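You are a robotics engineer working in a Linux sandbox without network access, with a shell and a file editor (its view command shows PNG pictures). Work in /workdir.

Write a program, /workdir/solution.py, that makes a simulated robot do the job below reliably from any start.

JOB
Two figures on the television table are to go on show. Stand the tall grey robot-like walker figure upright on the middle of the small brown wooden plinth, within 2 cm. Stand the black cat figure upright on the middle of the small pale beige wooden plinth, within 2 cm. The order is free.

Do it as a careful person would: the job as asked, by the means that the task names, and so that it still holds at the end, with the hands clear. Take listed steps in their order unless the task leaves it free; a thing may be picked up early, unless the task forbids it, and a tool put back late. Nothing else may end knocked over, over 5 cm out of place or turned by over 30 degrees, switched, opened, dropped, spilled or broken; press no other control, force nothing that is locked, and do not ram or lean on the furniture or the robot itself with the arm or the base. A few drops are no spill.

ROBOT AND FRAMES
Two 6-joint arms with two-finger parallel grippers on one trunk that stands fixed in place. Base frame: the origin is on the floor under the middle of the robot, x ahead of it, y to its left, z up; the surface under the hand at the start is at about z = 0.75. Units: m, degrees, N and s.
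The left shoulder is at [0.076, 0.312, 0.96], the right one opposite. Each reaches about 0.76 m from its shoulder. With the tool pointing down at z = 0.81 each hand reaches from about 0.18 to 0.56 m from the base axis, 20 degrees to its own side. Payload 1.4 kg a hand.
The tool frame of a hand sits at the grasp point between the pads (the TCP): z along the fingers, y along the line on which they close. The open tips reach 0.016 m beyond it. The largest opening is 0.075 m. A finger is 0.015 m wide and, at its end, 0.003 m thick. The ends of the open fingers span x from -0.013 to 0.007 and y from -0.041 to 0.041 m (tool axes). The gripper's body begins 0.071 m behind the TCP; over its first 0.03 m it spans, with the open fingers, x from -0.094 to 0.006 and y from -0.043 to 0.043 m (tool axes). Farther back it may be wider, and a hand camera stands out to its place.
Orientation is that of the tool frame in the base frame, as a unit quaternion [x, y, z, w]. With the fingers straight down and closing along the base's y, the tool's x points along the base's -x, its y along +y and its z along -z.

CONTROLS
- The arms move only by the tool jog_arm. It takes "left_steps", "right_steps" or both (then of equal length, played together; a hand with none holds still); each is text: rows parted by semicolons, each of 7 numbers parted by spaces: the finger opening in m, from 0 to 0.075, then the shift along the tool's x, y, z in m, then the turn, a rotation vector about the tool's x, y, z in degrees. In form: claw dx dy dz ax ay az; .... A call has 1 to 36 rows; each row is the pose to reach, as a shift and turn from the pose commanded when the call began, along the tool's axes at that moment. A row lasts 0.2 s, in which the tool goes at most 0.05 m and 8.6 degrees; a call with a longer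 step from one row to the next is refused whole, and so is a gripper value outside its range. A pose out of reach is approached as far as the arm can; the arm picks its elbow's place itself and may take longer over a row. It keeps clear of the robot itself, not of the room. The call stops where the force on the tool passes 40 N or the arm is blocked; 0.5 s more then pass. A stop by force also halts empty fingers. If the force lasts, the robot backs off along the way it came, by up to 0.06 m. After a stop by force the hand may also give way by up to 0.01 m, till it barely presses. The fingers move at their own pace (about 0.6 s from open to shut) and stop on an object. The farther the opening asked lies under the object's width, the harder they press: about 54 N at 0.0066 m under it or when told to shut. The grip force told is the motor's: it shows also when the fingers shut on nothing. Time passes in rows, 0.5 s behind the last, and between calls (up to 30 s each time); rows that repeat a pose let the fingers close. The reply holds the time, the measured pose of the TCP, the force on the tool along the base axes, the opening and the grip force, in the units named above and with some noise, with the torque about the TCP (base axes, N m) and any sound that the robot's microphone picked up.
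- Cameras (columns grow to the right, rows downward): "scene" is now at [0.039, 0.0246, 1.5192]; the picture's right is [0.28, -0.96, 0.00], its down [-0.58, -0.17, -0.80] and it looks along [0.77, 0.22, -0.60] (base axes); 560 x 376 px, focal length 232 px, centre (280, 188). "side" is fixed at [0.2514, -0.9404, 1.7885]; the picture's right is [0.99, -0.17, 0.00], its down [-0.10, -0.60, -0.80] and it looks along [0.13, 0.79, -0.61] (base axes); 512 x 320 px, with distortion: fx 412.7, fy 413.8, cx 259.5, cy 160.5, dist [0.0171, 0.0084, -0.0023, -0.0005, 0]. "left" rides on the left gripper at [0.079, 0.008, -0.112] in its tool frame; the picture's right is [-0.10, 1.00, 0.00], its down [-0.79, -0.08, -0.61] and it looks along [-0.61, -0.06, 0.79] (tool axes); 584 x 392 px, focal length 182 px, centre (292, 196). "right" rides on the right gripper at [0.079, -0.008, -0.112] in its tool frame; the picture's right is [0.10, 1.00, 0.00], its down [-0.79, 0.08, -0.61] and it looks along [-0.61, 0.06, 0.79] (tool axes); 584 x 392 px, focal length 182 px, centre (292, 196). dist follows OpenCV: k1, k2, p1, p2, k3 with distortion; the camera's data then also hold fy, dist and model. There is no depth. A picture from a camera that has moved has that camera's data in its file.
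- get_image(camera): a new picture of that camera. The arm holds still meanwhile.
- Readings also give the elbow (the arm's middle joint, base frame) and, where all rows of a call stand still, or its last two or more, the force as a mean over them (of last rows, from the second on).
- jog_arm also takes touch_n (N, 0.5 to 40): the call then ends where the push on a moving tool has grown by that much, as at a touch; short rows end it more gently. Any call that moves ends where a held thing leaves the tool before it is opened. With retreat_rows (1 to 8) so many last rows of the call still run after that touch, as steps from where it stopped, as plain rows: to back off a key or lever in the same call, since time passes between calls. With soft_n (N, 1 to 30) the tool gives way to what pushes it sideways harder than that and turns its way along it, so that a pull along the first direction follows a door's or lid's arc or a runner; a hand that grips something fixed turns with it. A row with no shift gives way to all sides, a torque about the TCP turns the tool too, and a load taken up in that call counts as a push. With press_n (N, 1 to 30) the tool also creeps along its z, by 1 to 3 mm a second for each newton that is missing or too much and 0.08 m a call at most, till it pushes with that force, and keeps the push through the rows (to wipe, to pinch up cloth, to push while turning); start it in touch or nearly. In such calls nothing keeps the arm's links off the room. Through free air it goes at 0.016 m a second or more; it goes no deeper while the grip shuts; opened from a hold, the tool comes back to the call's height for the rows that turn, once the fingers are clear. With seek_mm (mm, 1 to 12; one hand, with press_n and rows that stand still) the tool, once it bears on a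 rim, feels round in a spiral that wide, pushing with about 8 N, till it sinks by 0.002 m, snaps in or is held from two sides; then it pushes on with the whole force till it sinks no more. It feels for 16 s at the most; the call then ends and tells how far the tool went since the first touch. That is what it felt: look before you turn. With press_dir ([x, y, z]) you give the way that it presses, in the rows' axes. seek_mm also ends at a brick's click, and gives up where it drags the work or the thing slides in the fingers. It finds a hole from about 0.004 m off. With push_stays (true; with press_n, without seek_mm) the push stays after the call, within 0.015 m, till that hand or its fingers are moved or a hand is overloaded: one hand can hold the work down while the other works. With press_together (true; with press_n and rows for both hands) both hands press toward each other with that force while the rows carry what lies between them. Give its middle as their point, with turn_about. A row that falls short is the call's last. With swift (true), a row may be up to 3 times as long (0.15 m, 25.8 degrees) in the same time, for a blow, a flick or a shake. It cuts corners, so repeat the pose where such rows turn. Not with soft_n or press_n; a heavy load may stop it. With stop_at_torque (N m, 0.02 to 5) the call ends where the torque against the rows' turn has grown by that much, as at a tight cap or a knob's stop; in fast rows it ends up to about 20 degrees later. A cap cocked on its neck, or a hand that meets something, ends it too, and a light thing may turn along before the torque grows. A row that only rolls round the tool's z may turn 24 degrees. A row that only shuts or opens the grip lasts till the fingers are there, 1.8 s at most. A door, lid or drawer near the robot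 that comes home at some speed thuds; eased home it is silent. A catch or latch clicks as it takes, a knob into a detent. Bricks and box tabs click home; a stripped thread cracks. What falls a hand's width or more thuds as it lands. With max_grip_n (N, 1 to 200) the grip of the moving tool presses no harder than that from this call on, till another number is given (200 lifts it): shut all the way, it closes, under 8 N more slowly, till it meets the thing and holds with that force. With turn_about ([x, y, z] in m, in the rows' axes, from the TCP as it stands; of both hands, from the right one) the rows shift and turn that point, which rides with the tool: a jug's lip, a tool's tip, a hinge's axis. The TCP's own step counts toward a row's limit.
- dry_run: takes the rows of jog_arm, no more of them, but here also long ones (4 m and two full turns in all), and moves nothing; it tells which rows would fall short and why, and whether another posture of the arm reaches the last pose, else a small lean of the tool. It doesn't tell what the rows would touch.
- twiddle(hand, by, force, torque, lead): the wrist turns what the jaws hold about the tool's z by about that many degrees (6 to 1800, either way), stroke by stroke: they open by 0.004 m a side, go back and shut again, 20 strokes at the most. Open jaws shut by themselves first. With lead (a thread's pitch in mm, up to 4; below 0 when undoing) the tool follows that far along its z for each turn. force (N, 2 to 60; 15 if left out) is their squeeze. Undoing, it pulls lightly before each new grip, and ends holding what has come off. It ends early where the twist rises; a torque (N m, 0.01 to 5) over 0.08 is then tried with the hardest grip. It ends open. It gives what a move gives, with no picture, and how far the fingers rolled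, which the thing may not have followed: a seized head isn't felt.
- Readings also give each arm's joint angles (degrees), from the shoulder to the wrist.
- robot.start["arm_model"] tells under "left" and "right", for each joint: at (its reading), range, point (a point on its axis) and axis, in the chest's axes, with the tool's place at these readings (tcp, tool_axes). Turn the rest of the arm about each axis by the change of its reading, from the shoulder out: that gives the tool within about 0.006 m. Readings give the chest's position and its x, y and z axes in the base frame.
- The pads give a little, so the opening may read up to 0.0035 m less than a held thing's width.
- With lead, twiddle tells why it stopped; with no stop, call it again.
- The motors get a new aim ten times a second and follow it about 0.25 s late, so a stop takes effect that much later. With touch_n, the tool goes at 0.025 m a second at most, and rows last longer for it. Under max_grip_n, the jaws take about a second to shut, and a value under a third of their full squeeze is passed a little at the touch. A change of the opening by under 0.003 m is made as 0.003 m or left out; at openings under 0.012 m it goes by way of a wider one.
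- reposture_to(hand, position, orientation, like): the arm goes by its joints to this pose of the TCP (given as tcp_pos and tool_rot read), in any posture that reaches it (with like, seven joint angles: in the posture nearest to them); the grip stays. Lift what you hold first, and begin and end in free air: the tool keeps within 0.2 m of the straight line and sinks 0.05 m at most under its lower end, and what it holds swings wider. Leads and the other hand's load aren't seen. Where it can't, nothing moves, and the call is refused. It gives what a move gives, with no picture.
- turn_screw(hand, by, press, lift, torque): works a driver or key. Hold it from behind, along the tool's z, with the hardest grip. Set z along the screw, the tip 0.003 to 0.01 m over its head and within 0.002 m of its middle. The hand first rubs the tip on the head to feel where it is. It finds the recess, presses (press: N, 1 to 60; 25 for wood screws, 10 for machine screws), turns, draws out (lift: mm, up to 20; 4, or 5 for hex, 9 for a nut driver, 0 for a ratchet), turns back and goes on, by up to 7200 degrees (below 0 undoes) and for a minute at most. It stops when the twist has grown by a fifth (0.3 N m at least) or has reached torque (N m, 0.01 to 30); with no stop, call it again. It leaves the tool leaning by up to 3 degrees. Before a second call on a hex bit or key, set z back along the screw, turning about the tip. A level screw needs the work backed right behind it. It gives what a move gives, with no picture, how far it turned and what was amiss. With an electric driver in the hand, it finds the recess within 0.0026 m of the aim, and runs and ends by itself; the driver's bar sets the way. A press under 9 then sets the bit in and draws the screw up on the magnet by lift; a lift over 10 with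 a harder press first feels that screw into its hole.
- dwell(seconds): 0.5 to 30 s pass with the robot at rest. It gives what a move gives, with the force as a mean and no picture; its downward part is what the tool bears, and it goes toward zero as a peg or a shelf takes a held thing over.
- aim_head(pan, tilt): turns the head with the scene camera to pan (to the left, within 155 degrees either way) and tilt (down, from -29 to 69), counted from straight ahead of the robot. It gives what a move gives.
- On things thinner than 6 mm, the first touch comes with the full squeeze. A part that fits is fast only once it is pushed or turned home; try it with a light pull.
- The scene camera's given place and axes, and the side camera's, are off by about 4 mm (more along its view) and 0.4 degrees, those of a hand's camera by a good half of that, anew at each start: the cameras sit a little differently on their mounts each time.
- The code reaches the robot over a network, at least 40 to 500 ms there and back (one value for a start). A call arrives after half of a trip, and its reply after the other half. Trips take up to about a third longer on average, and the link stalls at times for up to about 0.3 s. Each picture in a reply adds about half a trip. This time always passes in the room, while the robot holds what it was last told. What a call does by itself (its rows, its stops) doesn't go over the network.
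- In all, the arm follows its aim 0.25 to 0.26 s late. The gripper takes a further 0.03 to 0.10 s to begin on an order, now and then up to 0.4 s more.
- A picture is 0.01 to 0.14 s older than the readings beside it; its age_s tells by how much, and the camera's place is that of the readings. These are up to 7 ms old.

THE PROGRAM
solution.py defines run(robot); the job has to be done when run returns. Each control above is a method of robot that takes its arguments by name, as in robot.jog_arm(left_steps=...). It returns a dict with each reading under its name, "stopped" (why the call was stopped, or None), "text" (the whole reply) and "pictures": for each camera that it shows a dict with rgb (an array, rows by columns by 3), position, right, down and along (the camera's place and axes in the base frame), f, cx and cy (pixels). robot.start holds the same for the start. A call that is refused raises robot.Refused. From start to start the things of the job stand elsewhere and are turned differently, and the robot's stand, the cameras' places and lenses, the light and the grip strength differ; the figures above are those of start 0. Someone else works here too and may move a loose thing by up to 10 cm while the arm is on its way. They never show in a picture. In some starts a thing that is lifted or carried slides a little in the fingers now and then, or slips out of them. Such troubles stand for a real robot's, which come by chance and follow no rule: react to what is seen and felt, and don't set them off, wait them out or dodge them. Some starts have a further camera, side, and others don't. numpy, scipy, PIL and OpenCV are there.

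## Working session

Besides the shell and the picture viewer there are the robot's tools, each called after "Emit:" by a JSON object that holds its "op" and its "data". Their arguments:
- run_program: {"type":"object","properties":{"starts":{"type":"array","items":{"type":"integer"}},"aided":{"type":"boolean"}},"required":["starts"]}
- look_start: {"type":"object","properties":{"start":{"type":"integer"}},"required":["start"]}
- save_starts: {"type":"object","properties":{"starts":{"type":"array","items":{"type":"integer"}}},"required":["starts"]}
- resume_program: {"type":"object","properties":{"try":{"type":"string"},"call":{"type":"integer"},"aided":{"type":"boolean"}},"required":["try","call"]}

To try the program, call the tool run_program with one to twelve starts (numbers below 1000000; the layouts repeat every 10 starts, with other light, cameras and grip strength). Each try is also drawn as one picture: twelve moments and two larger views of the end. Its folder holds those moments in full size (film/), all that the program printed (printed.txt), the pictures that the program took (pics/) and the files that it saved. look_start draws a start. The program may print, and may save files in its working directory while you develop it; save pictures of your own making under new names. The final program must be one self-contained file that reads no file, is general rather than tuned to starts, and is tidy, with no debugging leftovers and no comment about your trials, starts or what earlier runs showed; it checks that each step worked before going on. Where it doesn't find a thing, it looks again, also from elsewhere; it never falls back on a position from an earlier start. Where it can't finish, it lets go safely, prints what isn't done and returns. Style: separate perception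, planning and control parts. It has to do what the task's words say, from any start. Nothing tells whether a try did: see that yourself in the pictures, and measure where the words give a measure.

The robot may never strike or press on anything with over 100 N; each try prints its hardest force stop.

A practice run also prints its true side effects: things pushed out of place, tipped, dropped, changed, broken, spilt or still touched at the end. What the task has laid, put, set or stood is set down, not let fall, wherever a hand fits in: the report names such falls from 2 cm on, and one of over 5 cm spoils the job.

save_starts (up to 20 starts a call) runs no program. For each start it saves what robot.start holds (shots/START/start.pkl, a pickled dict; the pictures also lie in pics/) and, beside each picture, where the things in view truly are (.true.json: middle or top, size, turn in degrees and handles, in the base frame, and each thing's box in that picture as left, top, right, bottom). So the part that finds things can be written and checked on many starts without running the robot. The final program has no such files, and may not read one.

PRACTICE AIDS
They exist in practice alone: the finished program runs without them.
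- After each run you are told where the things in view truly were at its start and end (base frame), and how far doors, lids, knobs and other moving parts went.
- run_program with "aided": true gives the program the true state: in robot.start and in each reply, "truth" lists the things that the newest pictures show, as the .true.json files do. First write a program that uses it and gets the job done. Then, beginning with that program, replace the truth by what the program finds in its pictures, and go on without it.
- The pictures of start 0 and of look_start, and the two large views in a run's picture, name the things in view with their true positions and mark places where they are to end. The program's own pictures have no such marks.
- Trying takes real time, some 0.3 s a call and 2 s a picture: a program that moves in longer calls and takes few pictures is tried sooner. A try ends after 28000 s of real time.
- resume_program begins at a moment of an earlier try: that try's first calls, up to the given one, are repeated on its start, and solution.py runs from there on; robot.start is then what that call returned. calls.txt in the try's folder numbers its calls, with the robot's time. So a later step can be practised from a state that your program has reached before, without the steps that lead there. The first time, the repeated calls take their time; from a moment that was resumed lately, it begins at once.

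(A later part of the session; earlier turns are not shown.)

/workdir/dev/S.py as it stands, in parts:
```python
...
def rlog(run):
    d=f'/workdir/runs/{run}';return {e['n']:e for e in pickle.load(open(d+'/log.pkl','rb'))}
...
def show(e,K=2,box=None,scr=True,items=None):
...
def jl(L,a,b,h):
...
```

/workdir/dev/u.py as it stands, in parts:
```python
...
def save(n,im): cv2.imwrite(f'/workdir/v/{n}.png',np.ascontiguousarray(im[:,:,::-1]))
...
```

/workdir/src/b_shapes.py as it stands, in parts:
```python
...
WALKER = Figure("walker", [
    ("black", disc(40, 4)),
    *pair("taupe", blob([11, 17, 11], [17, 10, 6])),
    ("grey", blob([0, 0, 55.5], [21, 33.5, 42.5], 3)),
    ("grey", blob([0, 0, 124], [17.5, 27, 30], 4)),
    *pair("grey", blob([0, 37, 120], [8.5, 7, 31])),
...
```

```bash
cd /workdir/dev; cat > t1.py <<'E'
from S import *
L=rlog('016_start1');jl(L,72,92,'left')
L=rlog('016_start26');jl(L,24,40,'left');jl(L,190,198,'left')
E
python3 t1.py | cut -c1-215;  grep -n -v "fit scene\|search" ../runs/016_start26/trace.txt | sed -n '3,48p' | cut -c1-150
```

```text
72 t 97.6 3 cmd [0. 0. 0.] at [ 690.5  -57.9 1137.7] [ 52.2  49.7 -24.3] F [-5.6, 3.5, -0.9] gap 0.0351 [('wal', [0.691, -0.053, 1.05], 1)] 
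74 t 99.8 3 cmd [-7.3  4.1 44.5] at [ 690.4  -57.6 1139.8] [ 52.2  49.7 -24.5] F [-4.0, 2.4, -2.6] gap 0.0351 [('wal', [0.691, -0.053, 1.05], 1)] 
75 t 101.4 4 cmd [-12.7   7.1  27.3] at [ 681.4  -51.6 1148.7] [ 48.5  52.4 -21.6] F [5.7, -4.7, -2.3] gap 0.0351 [('wal', [0.679, -0.047, 1.058], 2)] 
76 t 103.1 2 cmd [-2.7  1.2 23.2] at [ 679.2  -50.9 1140.1] [ 47.9  52.9 -18.8] F [-1.2, 0.5, -2.1] gap 0.0351 [('wal', [0.674, -0.044, 1.052], 5)] stopped in row 2 (left hand): the arm wa
78 t 105.2 3 cmd [ 1.4 -0.8 22.1] at [ 681.9  -52.6 1143.3] [ 48.8  52.  -20.4] F [-9.3, 4.6, -5.7] gap 0.0351 [('wal', [0.678, -0.046, 1.054], 3)] 
79 t 107.3 3 cmd [-4.1  2.4 31.8] at [ 682.3  -52.5 1139.7] [ 48.9  52.  -19.8] F [-1.2, 1.1, -1.2] gap 0.0351 [('wal', [0.678, -0.046, 1.051], 4)] stopped in row 3 (left hand): the arm wa
80 t 108.7 3 cmd [ 8.8 -7.6 19. ] at [ 692.7  -59.9 1141.1] [ 53.9  43.  -16.2] F [3.1, -2.5, -1.2] gap 0.0351 [('wal', [0.69, -0.052, 1.051], 3)] 
81 t 110.0 2 cmd [-2.2  5.6 37.1] at [ 692.   -57.1 1162.9] [ 53.6  41.1 -16.7] F [-13.5, 8.5, -7.1] gap 0.0351 [('wal', [0.691, -0.053, 1.073], 1)] 
82 t 111.1 1 cmd [-0.2  0.1 -8.2] at [ 692.5  -58.2 1158.4] [ 53.8  42.  -17.8] F [-0.9, -0.4, -3.0] gap 0.0351 [('wal', [0.692, -0.054, 1.067], 1)] 
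83 t 112.2 1 cmd [-0.8  1.1 -2.9] at [ 693.9  -58.  1143. ] [ 53.7  44.5 -19.1] F [7.7, -5.0, -1.8] gap 0.0345 [('wal', [0.691, -0.053, 1.051], 1)] 
84 t 113.7 1 cmd [-2.5  1.2 -2.8] at [ 691.7  -57.6 1138.1] [ 52.6  48.2 -22.3] F [-3.3, 1.4, -0.8] gap 0.0342 [('wal', [0.69, -0.053, 1.05], 1)] stopped in row 1 (left hand): the arm wa
85 t 114.8 1 cmd [-0.2  0.1 -4.1] at [ 691.8  -57.9 1138.2] [ 52.7  48.5 -23.1] F [6.4, -3.1, 2.8] gap 0.0342 [('wal', [0.691, -0.053, 1.049], 1)] 
86 t 115.8 1 cmd [-1.2  0.9  2.6] at [ 691.3  -57.4 1138.1] [ 52.4  49.1 -23.7] F [0.6, -0.9, 0.0] gap 0.0342 [('wal', [0.69, -0.052, 1.049], 0)] 
87 t 116.8 1 cmd [  1.9  -2.1 -12. ] at [ 691.   -58.3 1137. ] [ 52.5  49.3 -23.9] F [-5.7, 2.0, -1.6] gap 0.0342 [('wal', [0.69, -0.053, 1.049], 0)] 
88 t 118.3 3 cmd [  3.6  -1.9 -45. ] at [ 691.   -58.7 1135.5] [ 52.5  49.3 -23.7] F [4.5, -3.6, 4.1] gap 0.0342 [('wal', [0.69, -0.053, 1.049], 0)] 
89 t 120.1 3 cmd [0. 0. 0.] at [ 690.9  -59.4 1126.3] [ 52.6  49.5 -22.2] F [1.7, -1.6, 3.4] gap 0.0744 [('wal', [0.693, -0.048, 1.051], 3)] 
90 t 121.6 3 cmd [-37.   21.4  23.5] at [ 661.1  -39.  1128. ] [ 41.4  67.1 -26.7] F [10.1, -5.7, 3.5] gap 0.0744 [('wal', [0.672, -0.035, 1.056], 15)] 
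91 t 123.0 3 cmd [-39.4  19.3  29.1] at [ 625.9  -20.9 1134.3] [ 31.2  80.  -27.3] F [8.2, -5.0, 2.2] gap 0.0744 [('wal', [0.708, -0.073, 1.055], 11)] 
92 t 124.2 2 cmd [-3.7  1.7 22.3] at [ 621.6  -19.5 1156.4] [ 29.9  80.8 -30.5] F [4.9, -2.5, 0.4] gap 0.0744 [('wal', [0.703, -0.057, 1.049], 0)] 
24 t 36.5 2 cmd [ -7.5 -16.2  -3. ] at [ 725.3  -28.7 1073.1] [ 59.7  45.3 -22. ] F [-11.9, 12.8, 2.0] gap 0.0745 [('wal', [0.705, 0.003, 1.049], 0)] 
25 t 37.6 2 cmd [ -7.4 -14.7 -10.7] at [ 724.5  -30.  1073.2] [ 59.6  45.4 -22. ] F [1.0, 9.4, 3.3] gap 0.0743 [('wal', [0.705, 0.003, 1.049], 0)] 
26 t 39.2 2 cmd [ -6.3 -13.5  -5.7] at [ 727.7  -24.8 1077.8] [ 59.5  45.3 -22.6] F [2.8, -0.6, 0.5] gap 0.0749 [('wal', [0.706, 0.002, 1.049], 0)] stopped in row 2 (left hand): the arm wa
27 t 40.5 3 cmd [-34.5  23.2  19.2] at [ 693.3   -8.  1079.5] [ 47.2  65.9 -29.1] F [4.3, -2.4, -1.3] gap 0.075 [('wal', [0.698, 0.004, 1.049], 0)] 
28 t 41.9 3 cmd [-31.4  28.6  29. ] at [ 660.8   19.1 1112.1] [ 35.7  80.1 -33.9] F [8.4, -4.4, 1.2] gap 0.075 [('wal', [0.698, 0.005, 1.049], 0)] 
29 t 43.1 2 cmd [-25.9  15.   13.2] at [ 634.4   34.9 1126.7] [ 28.1  88.4 -34.7] F [8.3, -3.9, 1.2] gap 0.075 [('wal', [0.698, 0.005, 1.049], 0)] 
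30 t 44.2 2 cmd [-24.8  15.6   8.5] at [ 610.    50.1 1137.6] [ 21.4  95.3 -34.5] F [3.3, -1.3, -2.6] gap 0.075 [('wal', [0.698, 0.005, 1.049], 0)] 
31 t 49.6 23 cmd [-329.1  399.4   89.4] at [ 282.6  455.  1226.9] [-19.5  74.4  69.4] F [2.9, -0.9, 2.3] gap 0.075 [] 
35 t 60.7 20 cmd [ 347.7 -337.7  -35.4] at [ 616.2  104.6 1193. ] [ 23.2  78.6 -19. ] F [-5.0, 1.8, 0.1] gap 0.075 [] 
37 t 62.4 2 cmd [ 12.1  -9.6 -34.4] at [ 627.6   94.3 1159.4] [ 26.5  82.  -26.2] F [-0.4, 0.8, 2.7] gap 0.075 [('wal', [0.698, 0.005, 1.049], 0)] 
38 t 63.5 2 cmd [  9.6 -12.2 -35.3] at [ 636.7   82.7 1124.2] [ 29.9  84.7 -32.2] F [1.2, 0.8, 1.3] gap 0.075 [('wal', [0.698, 0.005, 1.049], 0)] 
191 t 291.4 3 cmd [ 31.1  -1.  -12.7] at [ 709.9   43.6 1130.5] [ 43.8  62.6 -24.9] F [-10.7, 3.7, -0.9] gap 0.075 [('wal', [0.714, 0.008, 1.054], 9)] 
192 t 293.0 4 cmd [ 33.7   3.5 -24. ] at [ 742.2   50.3 1127.1] [ 53.   47.5 -19.6] F [-12.0, 4.4, -0.6] gap 0.075 [('wal', [0.734, 0.012, 1.057], 21)] 
193 t 294.2 2 cmd [  0.1  -8.1 -26.2] at [ 742.4   46.1 1126.4] [ 53.7  46.3 -18.8] F [-8.3, 3.9, 1.5] gap 0.075 [('wal', [0.735, 0.011, 1.057], 21)] 
194 t 295.4 2 cmd [  1.7   0.3 -20.4] at [ 742.8   46.3 1125.9] [ 53.7  47.  -20.2] F [2.4, -0.3, 7.0] gap 0.075 [('wal', [0.735, 0.011, 1.057], 21)] 
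195 t 297.0 2 cmd [  1.2  -0.  -19.9] at [ 742.5   46.7 1133.7] [ 53.6  46.8 -21.3] F [0.3, -0.6, 0.3] gap 0.075 [('wal', [0.731, 0.018, 1.057], 19)] stopped in row 2 (left hand): the arm wa
196 t 298.4 3 cmd [-37.5  18.3  19.1] at [ 707.7   60.2 1131.9] [ 41.6  65.7 -25.5] F [8.4, -4.0, 0.7] gap 0.075 [('wal', [0.702, 0.028, 1.054], 10)] 
197 t 299.7 3 cmd [-37.8  18.6  33.3] at [ 668.5   80.  1171.8] [ 30.1  78.9 -30.9] F [7.8, -2.8, 1.9] gap 0.075 [('wal', [0.695, 0.005, 1.049], 0)] 
198 t 300.8 2 cmd [-12.1   5.1  33.5] at [ 657.1   86.6 1198.7] [ 26.6  77.1 -24.7] F [0.7, -2.2, -3.2] gap 0.075 [('wal', [0.695, 0.005, 1.049], 0)] 
3:#7 t11   park (5 calls) right
10:#9 t13 PLAN walker left cost 3.2 pitch -6 az -36
11:#9 t13 Transfer.take
16:#13 t24   go (2 calls) left at [627 68 1124] off [-0 -1 0] 0.2deg J3 92 lag [3 6 5 -5 7 -2] F [0 0 2]
21:#15 t24    fit left walker score 1.53 shown 0.34 at [711 -11 956] d [0 -19 1] lean 7.2 err [9 -19 1] tilt 0
22:#18 t29   go (3 calls) left at [662 35 1125] off [-0 -2 1] 0.2deg J3 82 lag [2 6 -6 3 -3 -2] F [-3 1 0]
28:#20 t29    fit left walker score 0.77 shown 0.19 at [708 -20 957] d [-3 -9 1] lean 10.8 err [6 -28 2] tilt 0
29:#20 t29    fit left walker score 0.90 shown 0.24 at [725 -79 961] d [15 -68 5] lean 13.2 err [23 -87 6] tilt 0
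30:#20 t29    fit left walker score 1.18 shown 0.03 at [723 -73 902] d [13 -63 -28] lean 12.0 err [21 -81 -53] tilt 0
31:#26 t39   ! stopped stopped in row 2 (left hand): the arm was blocked (hand on something outside); the commanded pose is now the measured one
32:Setback: the left arm didn't get through: stopped in row 2 (left hand): the arm was blocked (hand on something outside); the commanded pose is now 
33:#26 t39 Transfer.abandon
34:#28 t42   go (2 calls) left at [661 19 1112] off [1 1 4] 0.4deg J3 80 lag [0 -13 11 -17 20 -11] F [8 -4 1]
35:#30 t44   go (2 calls) left at [610 50 1138] off [1 0 -0] 0.1deg J3 95 lag [2 -12 13 -13 18 -5] F [3 -1 -3]
36:#32 t51   park (2 calls) left
45:#34 t52 PLAN walker left cost 3.4 pitch -6 az -49
46:#34 t52 Transfer.take
51:#38 t64   go (2 calls) left at [637 83 1124] off [-1 0 0] 0.1deg J3 85 lag [3 8 1 -3 5 -4] F [1 1 1]
56:#40 t64    fit left walker score 1.46 shown 0.34 at [695 -4 953] d [-12 -9 -2] lean 3.4 err [-3 -9 -2] tilt 0
57:#41 t66   go (1 calls) left at [666 41 1121] off [-1 -0 -1] 0.4deg J3 71 lag [2 9 -8 4 5 6] F [-10 4 -2]
62:#43 t66    fit left walker score 1.15 shown 0.28 at [701 -13 957] d [6 -9 4] lean 5.3 err [3 -18 2] tilt 0
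63:#47 t72   go (4 calls) left at [702 -3 1127] off [-0 -1 1] 0.3deg J3 48 lag [1 -10 -4 3 -1 -3] F [1 -0 -2]
64:#48 t72    fit left walker score 0.81 shown 0.10 at [696 -16 956] d [-5 -3 -1] lean 6.2 err [-2 -21 1] tilt 0
65:#48 t72    fit left walker score 0.94 shown 0.08 at [695 -9 956] d [-6 4 -1] lean 4.2 err [-3 -14 1] tilt 0
66:#48 t72    fit left walker score 1.21 shown 0.04 at [695 -29 900] d [-6 -17 -32] lean 9.6 err [-3 -34 -55] tilt 0
67:#53 t79   go (5 calls) left at [697 -5 1081] off [-1 1 14] 2.0deg J3 60 lag [5 34 24 44 -3 -3] F [-6 3 7]
68:#54 t79    fit left walker score 0.47 shown 0.07 at [690 -24 902] d [-5 6 2] lean 8.0 err [-8 -29 -53] tilt 0
69:#54 t79    fit left walker score 0.52 shown 0.07 at [690 -26 902] d [-5 4 2] lean 8.7 err [-8 -31 -53] tilt 0
70:#54 t79    fit left walker score 0.83 shown 0.17 at [715 -91 914] d [20 -61 40] lean 16.9 err [17 -96 -41] tilt 0
71:Setback: the left hand doesn't see the walker.
72:#54 t79 Transfer.abandon
73:#58 t84   go (4 calls) left at [644 54 1112] off [-0 -1 1] 0.2deg J3 85 lag [3 -7 -7 -5 4 -3] F [-2 0 -1]
74:#62 t90   go (4 calls) left at [586 123 1270] off [0 1 -0] 0.2deg J3 77 lag [-2 -6 -8 7 -6 3] F [0 -1 -3]
75:#64 t96   park (2 calls) left
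84:#66 t97 PLAN walker left cost 3.7 pitch -6 az -25
85:#66 t97 Transfer.take
91:#70 t109   go (2 calls) left at [611 50 1125] off [0 2 1] 0.6deg J3 96 lag [-1 9 2 -6 2 -1] F [-1 -0 2]
98:#72 t109    fit left walker score 0.97 shown 0.45 at [749 24 972] d [44 20 17] lean 9.1 err [54 19 17] tilt 0
99:#78 t117   go (6 calls) left at [679 47 1137] off [1 2 -3] 0.5deg J3 78 lag [-1 -5 -7 -3 2 -2] F [-1 1 -2]
105:#80 t117    fit left walker score 1.02 shown 0.10 at [749 46 963] d [0 22 -10] lean 8.5 err [54 41 8] tilt 0
106:#83 t122   go (3 calls) left at [731 38 1132] off [0 0 1] 0.3deg J3 55 lag [-2 9 3 6 5 1] F [-6 1 1]
107:#84 t122    fit left walker score 0.66 shown 0.07 at [762 48 958] d [13 2 -4] lean 8.0 err [36 48 -4] tilt 18
108:#84 t122    fit left walker score 1.46 shown 0.06 at [815 32 943] d [66 -15 -20] lean 13.7 err [89 32 -19] tilt 18
109:Setback: the left arm can't reach there.
110:#84 t122 Transfer.abandon
111:#87 t126   go (3 calls) left at [656 73 1167] off [-2 0 5] 0.6deg J3 84 lag [2 9 3 3 0 -1] F [0 -0 2]
```

```bash
cd /workdir/dev; cat > t1.py <<'E'
from S import *
L=rlog('016_start26');ims=[]
for n in (15,20,43,48,72):
    e=L[n];s=[x for x in e['notes'] if x[2]][0]
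    ims.append(show(e,2,box=(215,20,370,330),items=[(WALKER,s[2][0])]))
save('a',np.hstack(ims))
E
python3 t1.py
```

```text
(no output)
```

View /workdir/v/a.png

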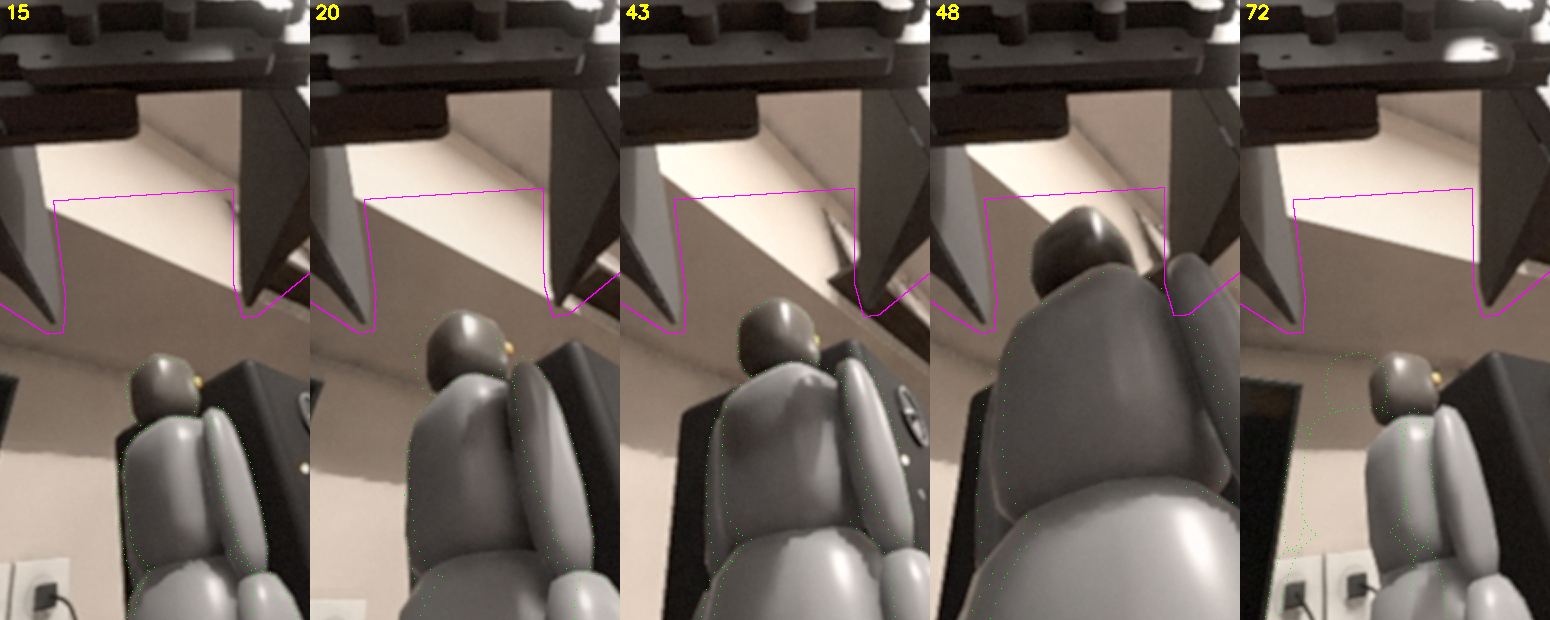

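```bash
cd /workdir; wc -l src/*; cat src/a_head* src/b_shapes* src/c_robot*
```

```text
   81 src/a_head.py
  125 src/b_shapes.py
   89 src/c_robot.py
  275 src/d_perception.py
  219 src/e_planning.py
  156 src/f_control.py
  316 src/g_task.py
 1261 total
"""Stand the grey walker on the brown plinth and the black cat on the beige plinth.

Perception fits shape models to the pictures of the head and hand cameras. Planning picks
the order, the hand, the grip and a way clear of the other things. Control closes the loop
round the soft joints. The task part takes each figure by its head and checks every step.
Lengths are in metres and angles in degrees; a pose is a 4 x 4 matrix in the base frame.
"""
import itertools
from collections import namedtuple

import cv2
import numpy as np
from scipy.spatial import ConvexHull
from scipy.spatial.transform import Rotation

TABLE_Z = 0.955
PLINTH_HEIGHT = 0.022
UP = np.array([0.0, 0.0, 1.0])
SIDE = {"left": 1, "right": -1}


# ======================================================================================
# Geometry
# ======================================================================================

def turn(axis, degrees):
    c, s = np.cos(np.radians(degrees)), np.sin(np.radians(degrees))
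    return np.array({"x": [[1, 0, 0], [0, c, -s], [0, s, c]],
                     "y": [[c, 0, s], [0, 1, 0], [-s, 0, c]],
                     "z": [[c, -s, 0], [s, c, 0], [0, 0, 1]]}[axis])


def frame(position, rotation=np.eye(3)):
    pose = np.eye(4)
    pose[:3, :3], pose[:3, 3] = rotation, position
    return pose


def place(pose, points):
    return np.asarray(points) @ pose[:3, :3].T + pose[:3, 3]


def shifted(pose, shift):
    return frame(pose[:3, 3] + shift, pose[:3, :3])


def rotation_vector(rotation):
    return Rotation.from_matrix(rotation).as_rotvec(degrees=True)


def heading(vector):
    return np.degrees(np.arctan2(vector[1], vector[0]))


def lean(pose):
    """Angle between a thing's own axis and the vertical."""
    return np.degrees(np.arccos(np.clip(pose[2, 2], -1, 1)))


def apart(a, b):
    """Horizontal distance between two poses."""
    return np.linalg.norm(a[:2, 3] - b[:2, 3])


def levelling(pose):
    """The least rotation that stands a thing upright."""
    return Rotation.align_vectors([UP], [pose[:3, 2]])[0].as_matrix()


def between(a, b, share):
    twist = Rotation.from_rotvec(share * rotation_vector(b[:3, :3] @ a[:3, :3].T), degrees=True)
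    return frame(a[:3, 3] + share * (b[:3, 3] - a[:3, 3]), twist.as_matrix() @ a[:3, :3])


def line(a, b, step):
    """Poses from just after a up to b, at most one step apart, where 2 degrees count as 0.01 m."""
    angle = np.linalg.norm(rotation_vector(b[:3, :3] @ a[:3, :3].T))
    count = int(max(np.linalg.norm(b[:3, 3] - a[:3, 3]), angle / 200) / step) + 1
    return [between(a, b, (k + 1) / count) for k in range(count)]


# ======================================================================================
# Shapes of the things: convex parts in millimetres, x to the front, z up from the foot
# ======================================================================================

def ball(count):
    k = np.arange(count) + 0.5
    z, angle = 1 - 2 * k / count, k * np.pi * (3 - np.sqrt(5))
    return np.c_[np.sqrt(1 - z * z) * np.cos(angle), np.sqrt(1 - z * z) * np.sin(angle), z]


def blob(centre, radii, squareness=2):
    points = ball(260)
    return centre + radii * points / np.linalg.norm(points, squareness, axis=1, keepdims=True)


def rod(start, end, start_radius, end_radius):
    return np.vstack([start + start_radius * ball(60), end + end_radius * ball(60)])


def disc(radius, height):
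    angles = np.linspace(0, 2 * np.pi, 48, endpoint=False)
    return np.array([[radius * np.cos(a), radius * np.sin(a), z] for a in angles for z in (0, height)])


def box(length, width, height):
    return np.array(list(itertools.product((-length / 2, length / 2), (-width / 2, width / 2), (0, height))))


def pair(colour, points):
    return [(colour, points), (colour, points * [1, -1, 1])]


def outside(excess):
    return np.linalg.norm(np.maximum(excess, 0), axis=1) + np.minimum(excess.max(1), 0)


Part = namedtuple("Part", "colour points exposed")

# A way to hold a figure: a point in its own frame, where that is to sit in the tool's frame,
# the opening that grips it there, and the slope of the fingers.
Handle = namedtuple("Handle", "point seat squeeze pitch")


def handles(point, seat, squeeze, pitches):
    return [Handle(np.array(point) / 1000, np.array(seat) / 1000, squeeze / 1000, pitch) for pitch in pitches]


class Shape:
    """A thing made of convex parts, the first of which is its foot."""

    def __init__(self, name, parts, least_score, symmetry=360):
        self.name, self.symmetry, self.least_score = name, symmetry, least_score
        clouds = [points / 1000 for _, points in parts]
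        walls = [ConvexHull(cloud).equations for cloud in clouds]
        self.parts = []
        for (colour, _), cloud in zip(parts, clouds):
            buried = [(cloud @ wall[:, :3].T + wall[:, 3]).max(1) < -0.001 for wall in walls]
            self.parts.append(Part(colour, cloud, ~np.any(buried, axis=0)))
        points = np.vstack(clouds)
        self.height = points[:, 2].max()
        self.radius = np.hypot(points[:, 0], points[:, 1]).max()
        self.hull = points[ConvexHull(points).vertices]

    def distance(self, points):
        """Signed distance of points, given in its own frame, from the box that holds it."""
        low, high = self.hull.min(0), self.hull.max(0)
        return outside(np.maximum(low - points, points - high))


class Figure(Shape):
    """A shape with a weight, and with handles to carry it by, best first."""

    def __init__(self, name, parts, least_score, weight, handles):
        super().__init__(name, parts, least_score)
        self.weight, self.handles = weight, handles
        self.spheres = np.array([[0, 0, z, self.radius] for z in np.linspace(0.05, self.height - 0.06, 3)]
                                + [[x, y, 0.01, 0.01] for x, y, _ in disc(0.032, 0)[::12]] + [[0, 0, 0.01, 0.01]])

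    def distance(self, points):
        """Signed distance of points, given in its own frame, from the cylinder that holds it."""
        x, y, z = points.T
        return outside(np.c_[np.hypot(x, y) - self.radius, np.maximum(-z, z - self.height)])


CAT = Figure("cat", [
    ("wood", disc(37, 5.5)),
    ("black", blob([-6, 0, 37], [26, 25, 35])),
    ("black", blob([5, 0, 79], [20, 20, 32])),
    ("black", blob([11, 0, 119], [22, 25, 21])),
    *pair("black", rod([7, 13, 130], [8, 16.5, 153], 7, 1)),
    *pair("yellow", blob([29, 12, 124], [3.5, 5, 5.5])),
    *pair("black", blob([31, 5.5, 109], [5, 7, 5])),
    *pair("white", rod([33, 12, 109], [30, 35, 110], 1.5, 4)),
    *pair("black", blob([20, 10, 37.5], [8, 8, 31])),
    *pair("black", blob([25, 10.5, 11.5], [10, 7.5, 6.5])),
    *pair("black", blob([1, 20, 22], [20, 9.5, 16])),
    ("black", rod([-27, 2, 13], [-32, 27, 24], 4.5, 4.5)),
    ("black", rod([-29, 27, 25], [-21, 35, 55], 4.5, 4.5)),
    ("black", rod([-21, 35, 55], [-16, 35, 77], 4, 4))],
    least_score=1.1, weight=1.7,
    handles=handles([6, 0, 94], [-3, 0, -7], 29, (25, 32, 20)) + handles([11, 0, 119], [-7, 0, -6], 36, (10, 3)))

WALKER = Figure("walker", [
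    ("black", disc(40, 4)),
    *pair("taupe", blob([11, 17, 11], [17, 10, 6])),
    ("grey", blob([0, 0, 55.5], [21, 33.5, 42.5], 3)),
    ("grey", blob([0, 0, 124], [17.5, 27, 30], 4)),
    *pair("grey", blob([0, 37, 120], [8.5, 7, 31])),
    *pair("grey", blob([0, 38, 62], [8, 7.5, 27], 2.5)),
    ("taupe", blob([0, 0, 170.5], [17.3, 17.3, 17.5], 3)),
    ("yellow", blob([19, 0, 175], [4.5, 12, 3.5], 3))],
    least_score=1.35, weight=3.5, handles=handles([0, 0, 170.5], [-2, 0, -6], 27, (12, 6, 0, 20, -6)))

BROWN_PLINTH = Shape("brown plinth", [("brown", box(50, 50, 22))], 1.7, symmetry=90)
BEIGE_PLINTH = Shape("beige plinth", [("beige", box(50, 50, 22))], 1.8, symmetry=90)
LOUDSPEAKER = Shape("loudspeaker", [("black", box(160, 140, 204))], 1.4, symmetry=180)
CARD = Shape("tent card", [("grey", box(36, 55, 47) * np.tile([[1, 1, 1], [0.05, 1, 1]], (4, 1)))], 2.2, symmetry=180)
PLINTH_OF = {WALKER: BROWN_PLINTH, CAT: BEIGE_PLINTH}


def without(things, *shapes):
    """`things` maps shapes to their poses."""
    return {shape: pose for shape, pose in things.items() if shape not in shapes}


# ======================================================================================
# Shape and kinematics of the arms
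# ======================================================================================

UPPER_ARM, FOREARM, WRIST = np.array([0, 0, 0.264]), np.array([0.245, 0, 0.06]), np.array([0.074, 0, 0])
WRIST_TO_TCP = np.array([0.044, 0, 0.1663])
LOWEST, HIGHEST = np.array([-146, -86, 20, -87, 4, -116]), np.array([171, 116, 172, 87, 176, 116])
OPEN = 0.075

# Spheres (x, y, z, radius) in the tool frame: open fingers, body, camera boom and camera.
HAND_SPHERES = np.array(
    [[x, side * y, z, radius] for side in (1, -1) for x, y, z, radius in
     [(-0.002, 0.04, 0.008, 0.009), (-0.008, 0.044, -0.016, 0.015), (-0.012, 0.05, -0.048, 0.022),
      (-0.05, 0.05, -0.052, 0.026), (-0.02, 0.03, -0.08, 0.028), (-0.068, 0.03, -0.08, 0.028)]]
    + [[-0.044, 0, -0.12, 0.034], [-0.044, 0, -0.166, 0.038], [-0.11, 0, -0.166, 0.04],
       [0.005, 0, -0.13, 0.014], [0.03, 0, -0.128, 0.014], [0.055, 0, -0.126, 0.014], [0.0875, 0, -0.123, 0.024]])


def shoulder(hand):
    return np.array([0.06, 0.3 * SIDE[hand], 0.96])


def tool_rotation(azimuth, pitch):
    """Fingers pointing along `azimuth` and down by `pitch`, closing horizontally."""
    return turn("z", azimuth) @ turn("y", 90 + pitch)


def linkage(hand, joints):
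    """The tool's pose, and the places of the shoulder, the elbow and the two wrist joints."""
    swing = turn("z", -SIDE[hand] * joints[0])
    points, pitch = [shoulder(hand) + 0.02 * swing[:, 0]], 0
    for link, bend in ((UPPER_ARM, joints[1]), (FOREARM, joints[2] - 90), (WRIST, joints[3])):
        pitch += bend
        points.append(points[-1] + swing @ turn("y", pitch) @ link)
    rotation = (swing @ turn("y", pitch) @ turn("z", SIDE[hand] * (joints[4] - 90))
                @ turn("x", -SIDE[hand] * joints[5]) @ turn("y", 90))
    return frame(points[-1] + rotation @ WRIST_TO_TCP, rotation), np.array(points)


def forward(hand, joints):
    return linkage(hand, joints)[0]


def inverse(hand, pose):
    """Elbow-up joint angles that give this tool pose, or None if it is out of reach."""
    wrist = place(pose, -WRIST_TO_TCP) - shoulder(hand)
    swing = heading(wrist)
    rotation, wrist = turn("z", -swing) @ pose[:3, :3], turn("z", -swing) @ wrist
    pitch = np.degrees(np.arctan2(-rotation[2, 2], rotation[0, 2]))
    yaw = np.degrees(np.arcsin(np.clip(rotation[1, 2], -1, 1)))
    rolled = (turn("y", pitch) @ turn("z", yaw)).T @ rotation @ turn("y", -90)
    out, _, up = wrist - [0.02, 0, 0] - turn("y", pitch) @ WRIST
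    span, upper, fore = np.hypot(out, up), np.linalg.norm(UPPER_ARM), np.linalg.norm(FOREARM)
    if not 0.1 < span < upper + fore:
        return None
    rise = np.arctan2(up, out) + np.arccos((upper ** 2 + span ** 2 - fore ** 2) / (2 * upper * span))
    slope = np.arctan2(FOREARM[2], FOREARM[0]) - np.arctan2(up - upper * np.sin(rise), out - upper * np.cos(rise))
    rise, slope, side = np.degrees(rise), np.degrees(slope), SIDE[hand]
    joints = np.array([-side * swing, 90 - rise, slope + rise, pitch - slope, 90 + side * yaw,
                       -side * heading(rolled[1:, 1])])
    return joints if ((joints > LOWEST) & (joints < HIGHEST)).all() else None


def moved_spheres(pose, spheres):
    return np.c_[place(pose, spheres[:, :3]), spheres[:, 3]]


def arm_spheres(hand, joints):
    """Spheres that cover the arm from the elbow on, in the base frame."""
    pose, points = linkage(hand, joints)
    links = np.vstack([np.linspace(points[1], points[2], 7), points[2:].mean(0)])
    return np.vstack([moved_spheres(pose, HAND_SPHERES), np.c_[links, np.full(len(links), 0.04)]])


def arm_screens(hand, joints):
    """Convex point sets that cover the arm as a camera sees it from outside."""
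    points = linkage(hand, joints)[1]
    upper_arm = np.vstack([points[0] + 0.04 * ball(20), points[1] + 0.055 * ball(20)])
    return [sphere[:3] + (sphere[3] + 0.004) * ball(30) for sphere in arm_spheres(hand, joints)] + [upper_arm]


def finger_screens(pose, gap):
    """Convex point sets that cover the gripper as its own camera sees it."""
    finger = np.array([[0.008, -0.001, 0.018], [-0.008, -0.001, 0.018], [0.008, 0.005, 0.018],
                       [0.012, -0.001, -0.05], [0.012, 0.034, -0.06], [-0.07, -0.001, -0.06]]) + [0, gap / 2, 0]
    body = np.array(list(itertools.product((-0.094, 0.008), (-0.07, 0.07), (-0.1, -0.05))))
    return [place(pose, points) for points in (finger, finger * [1, -1, 1], body)]
```

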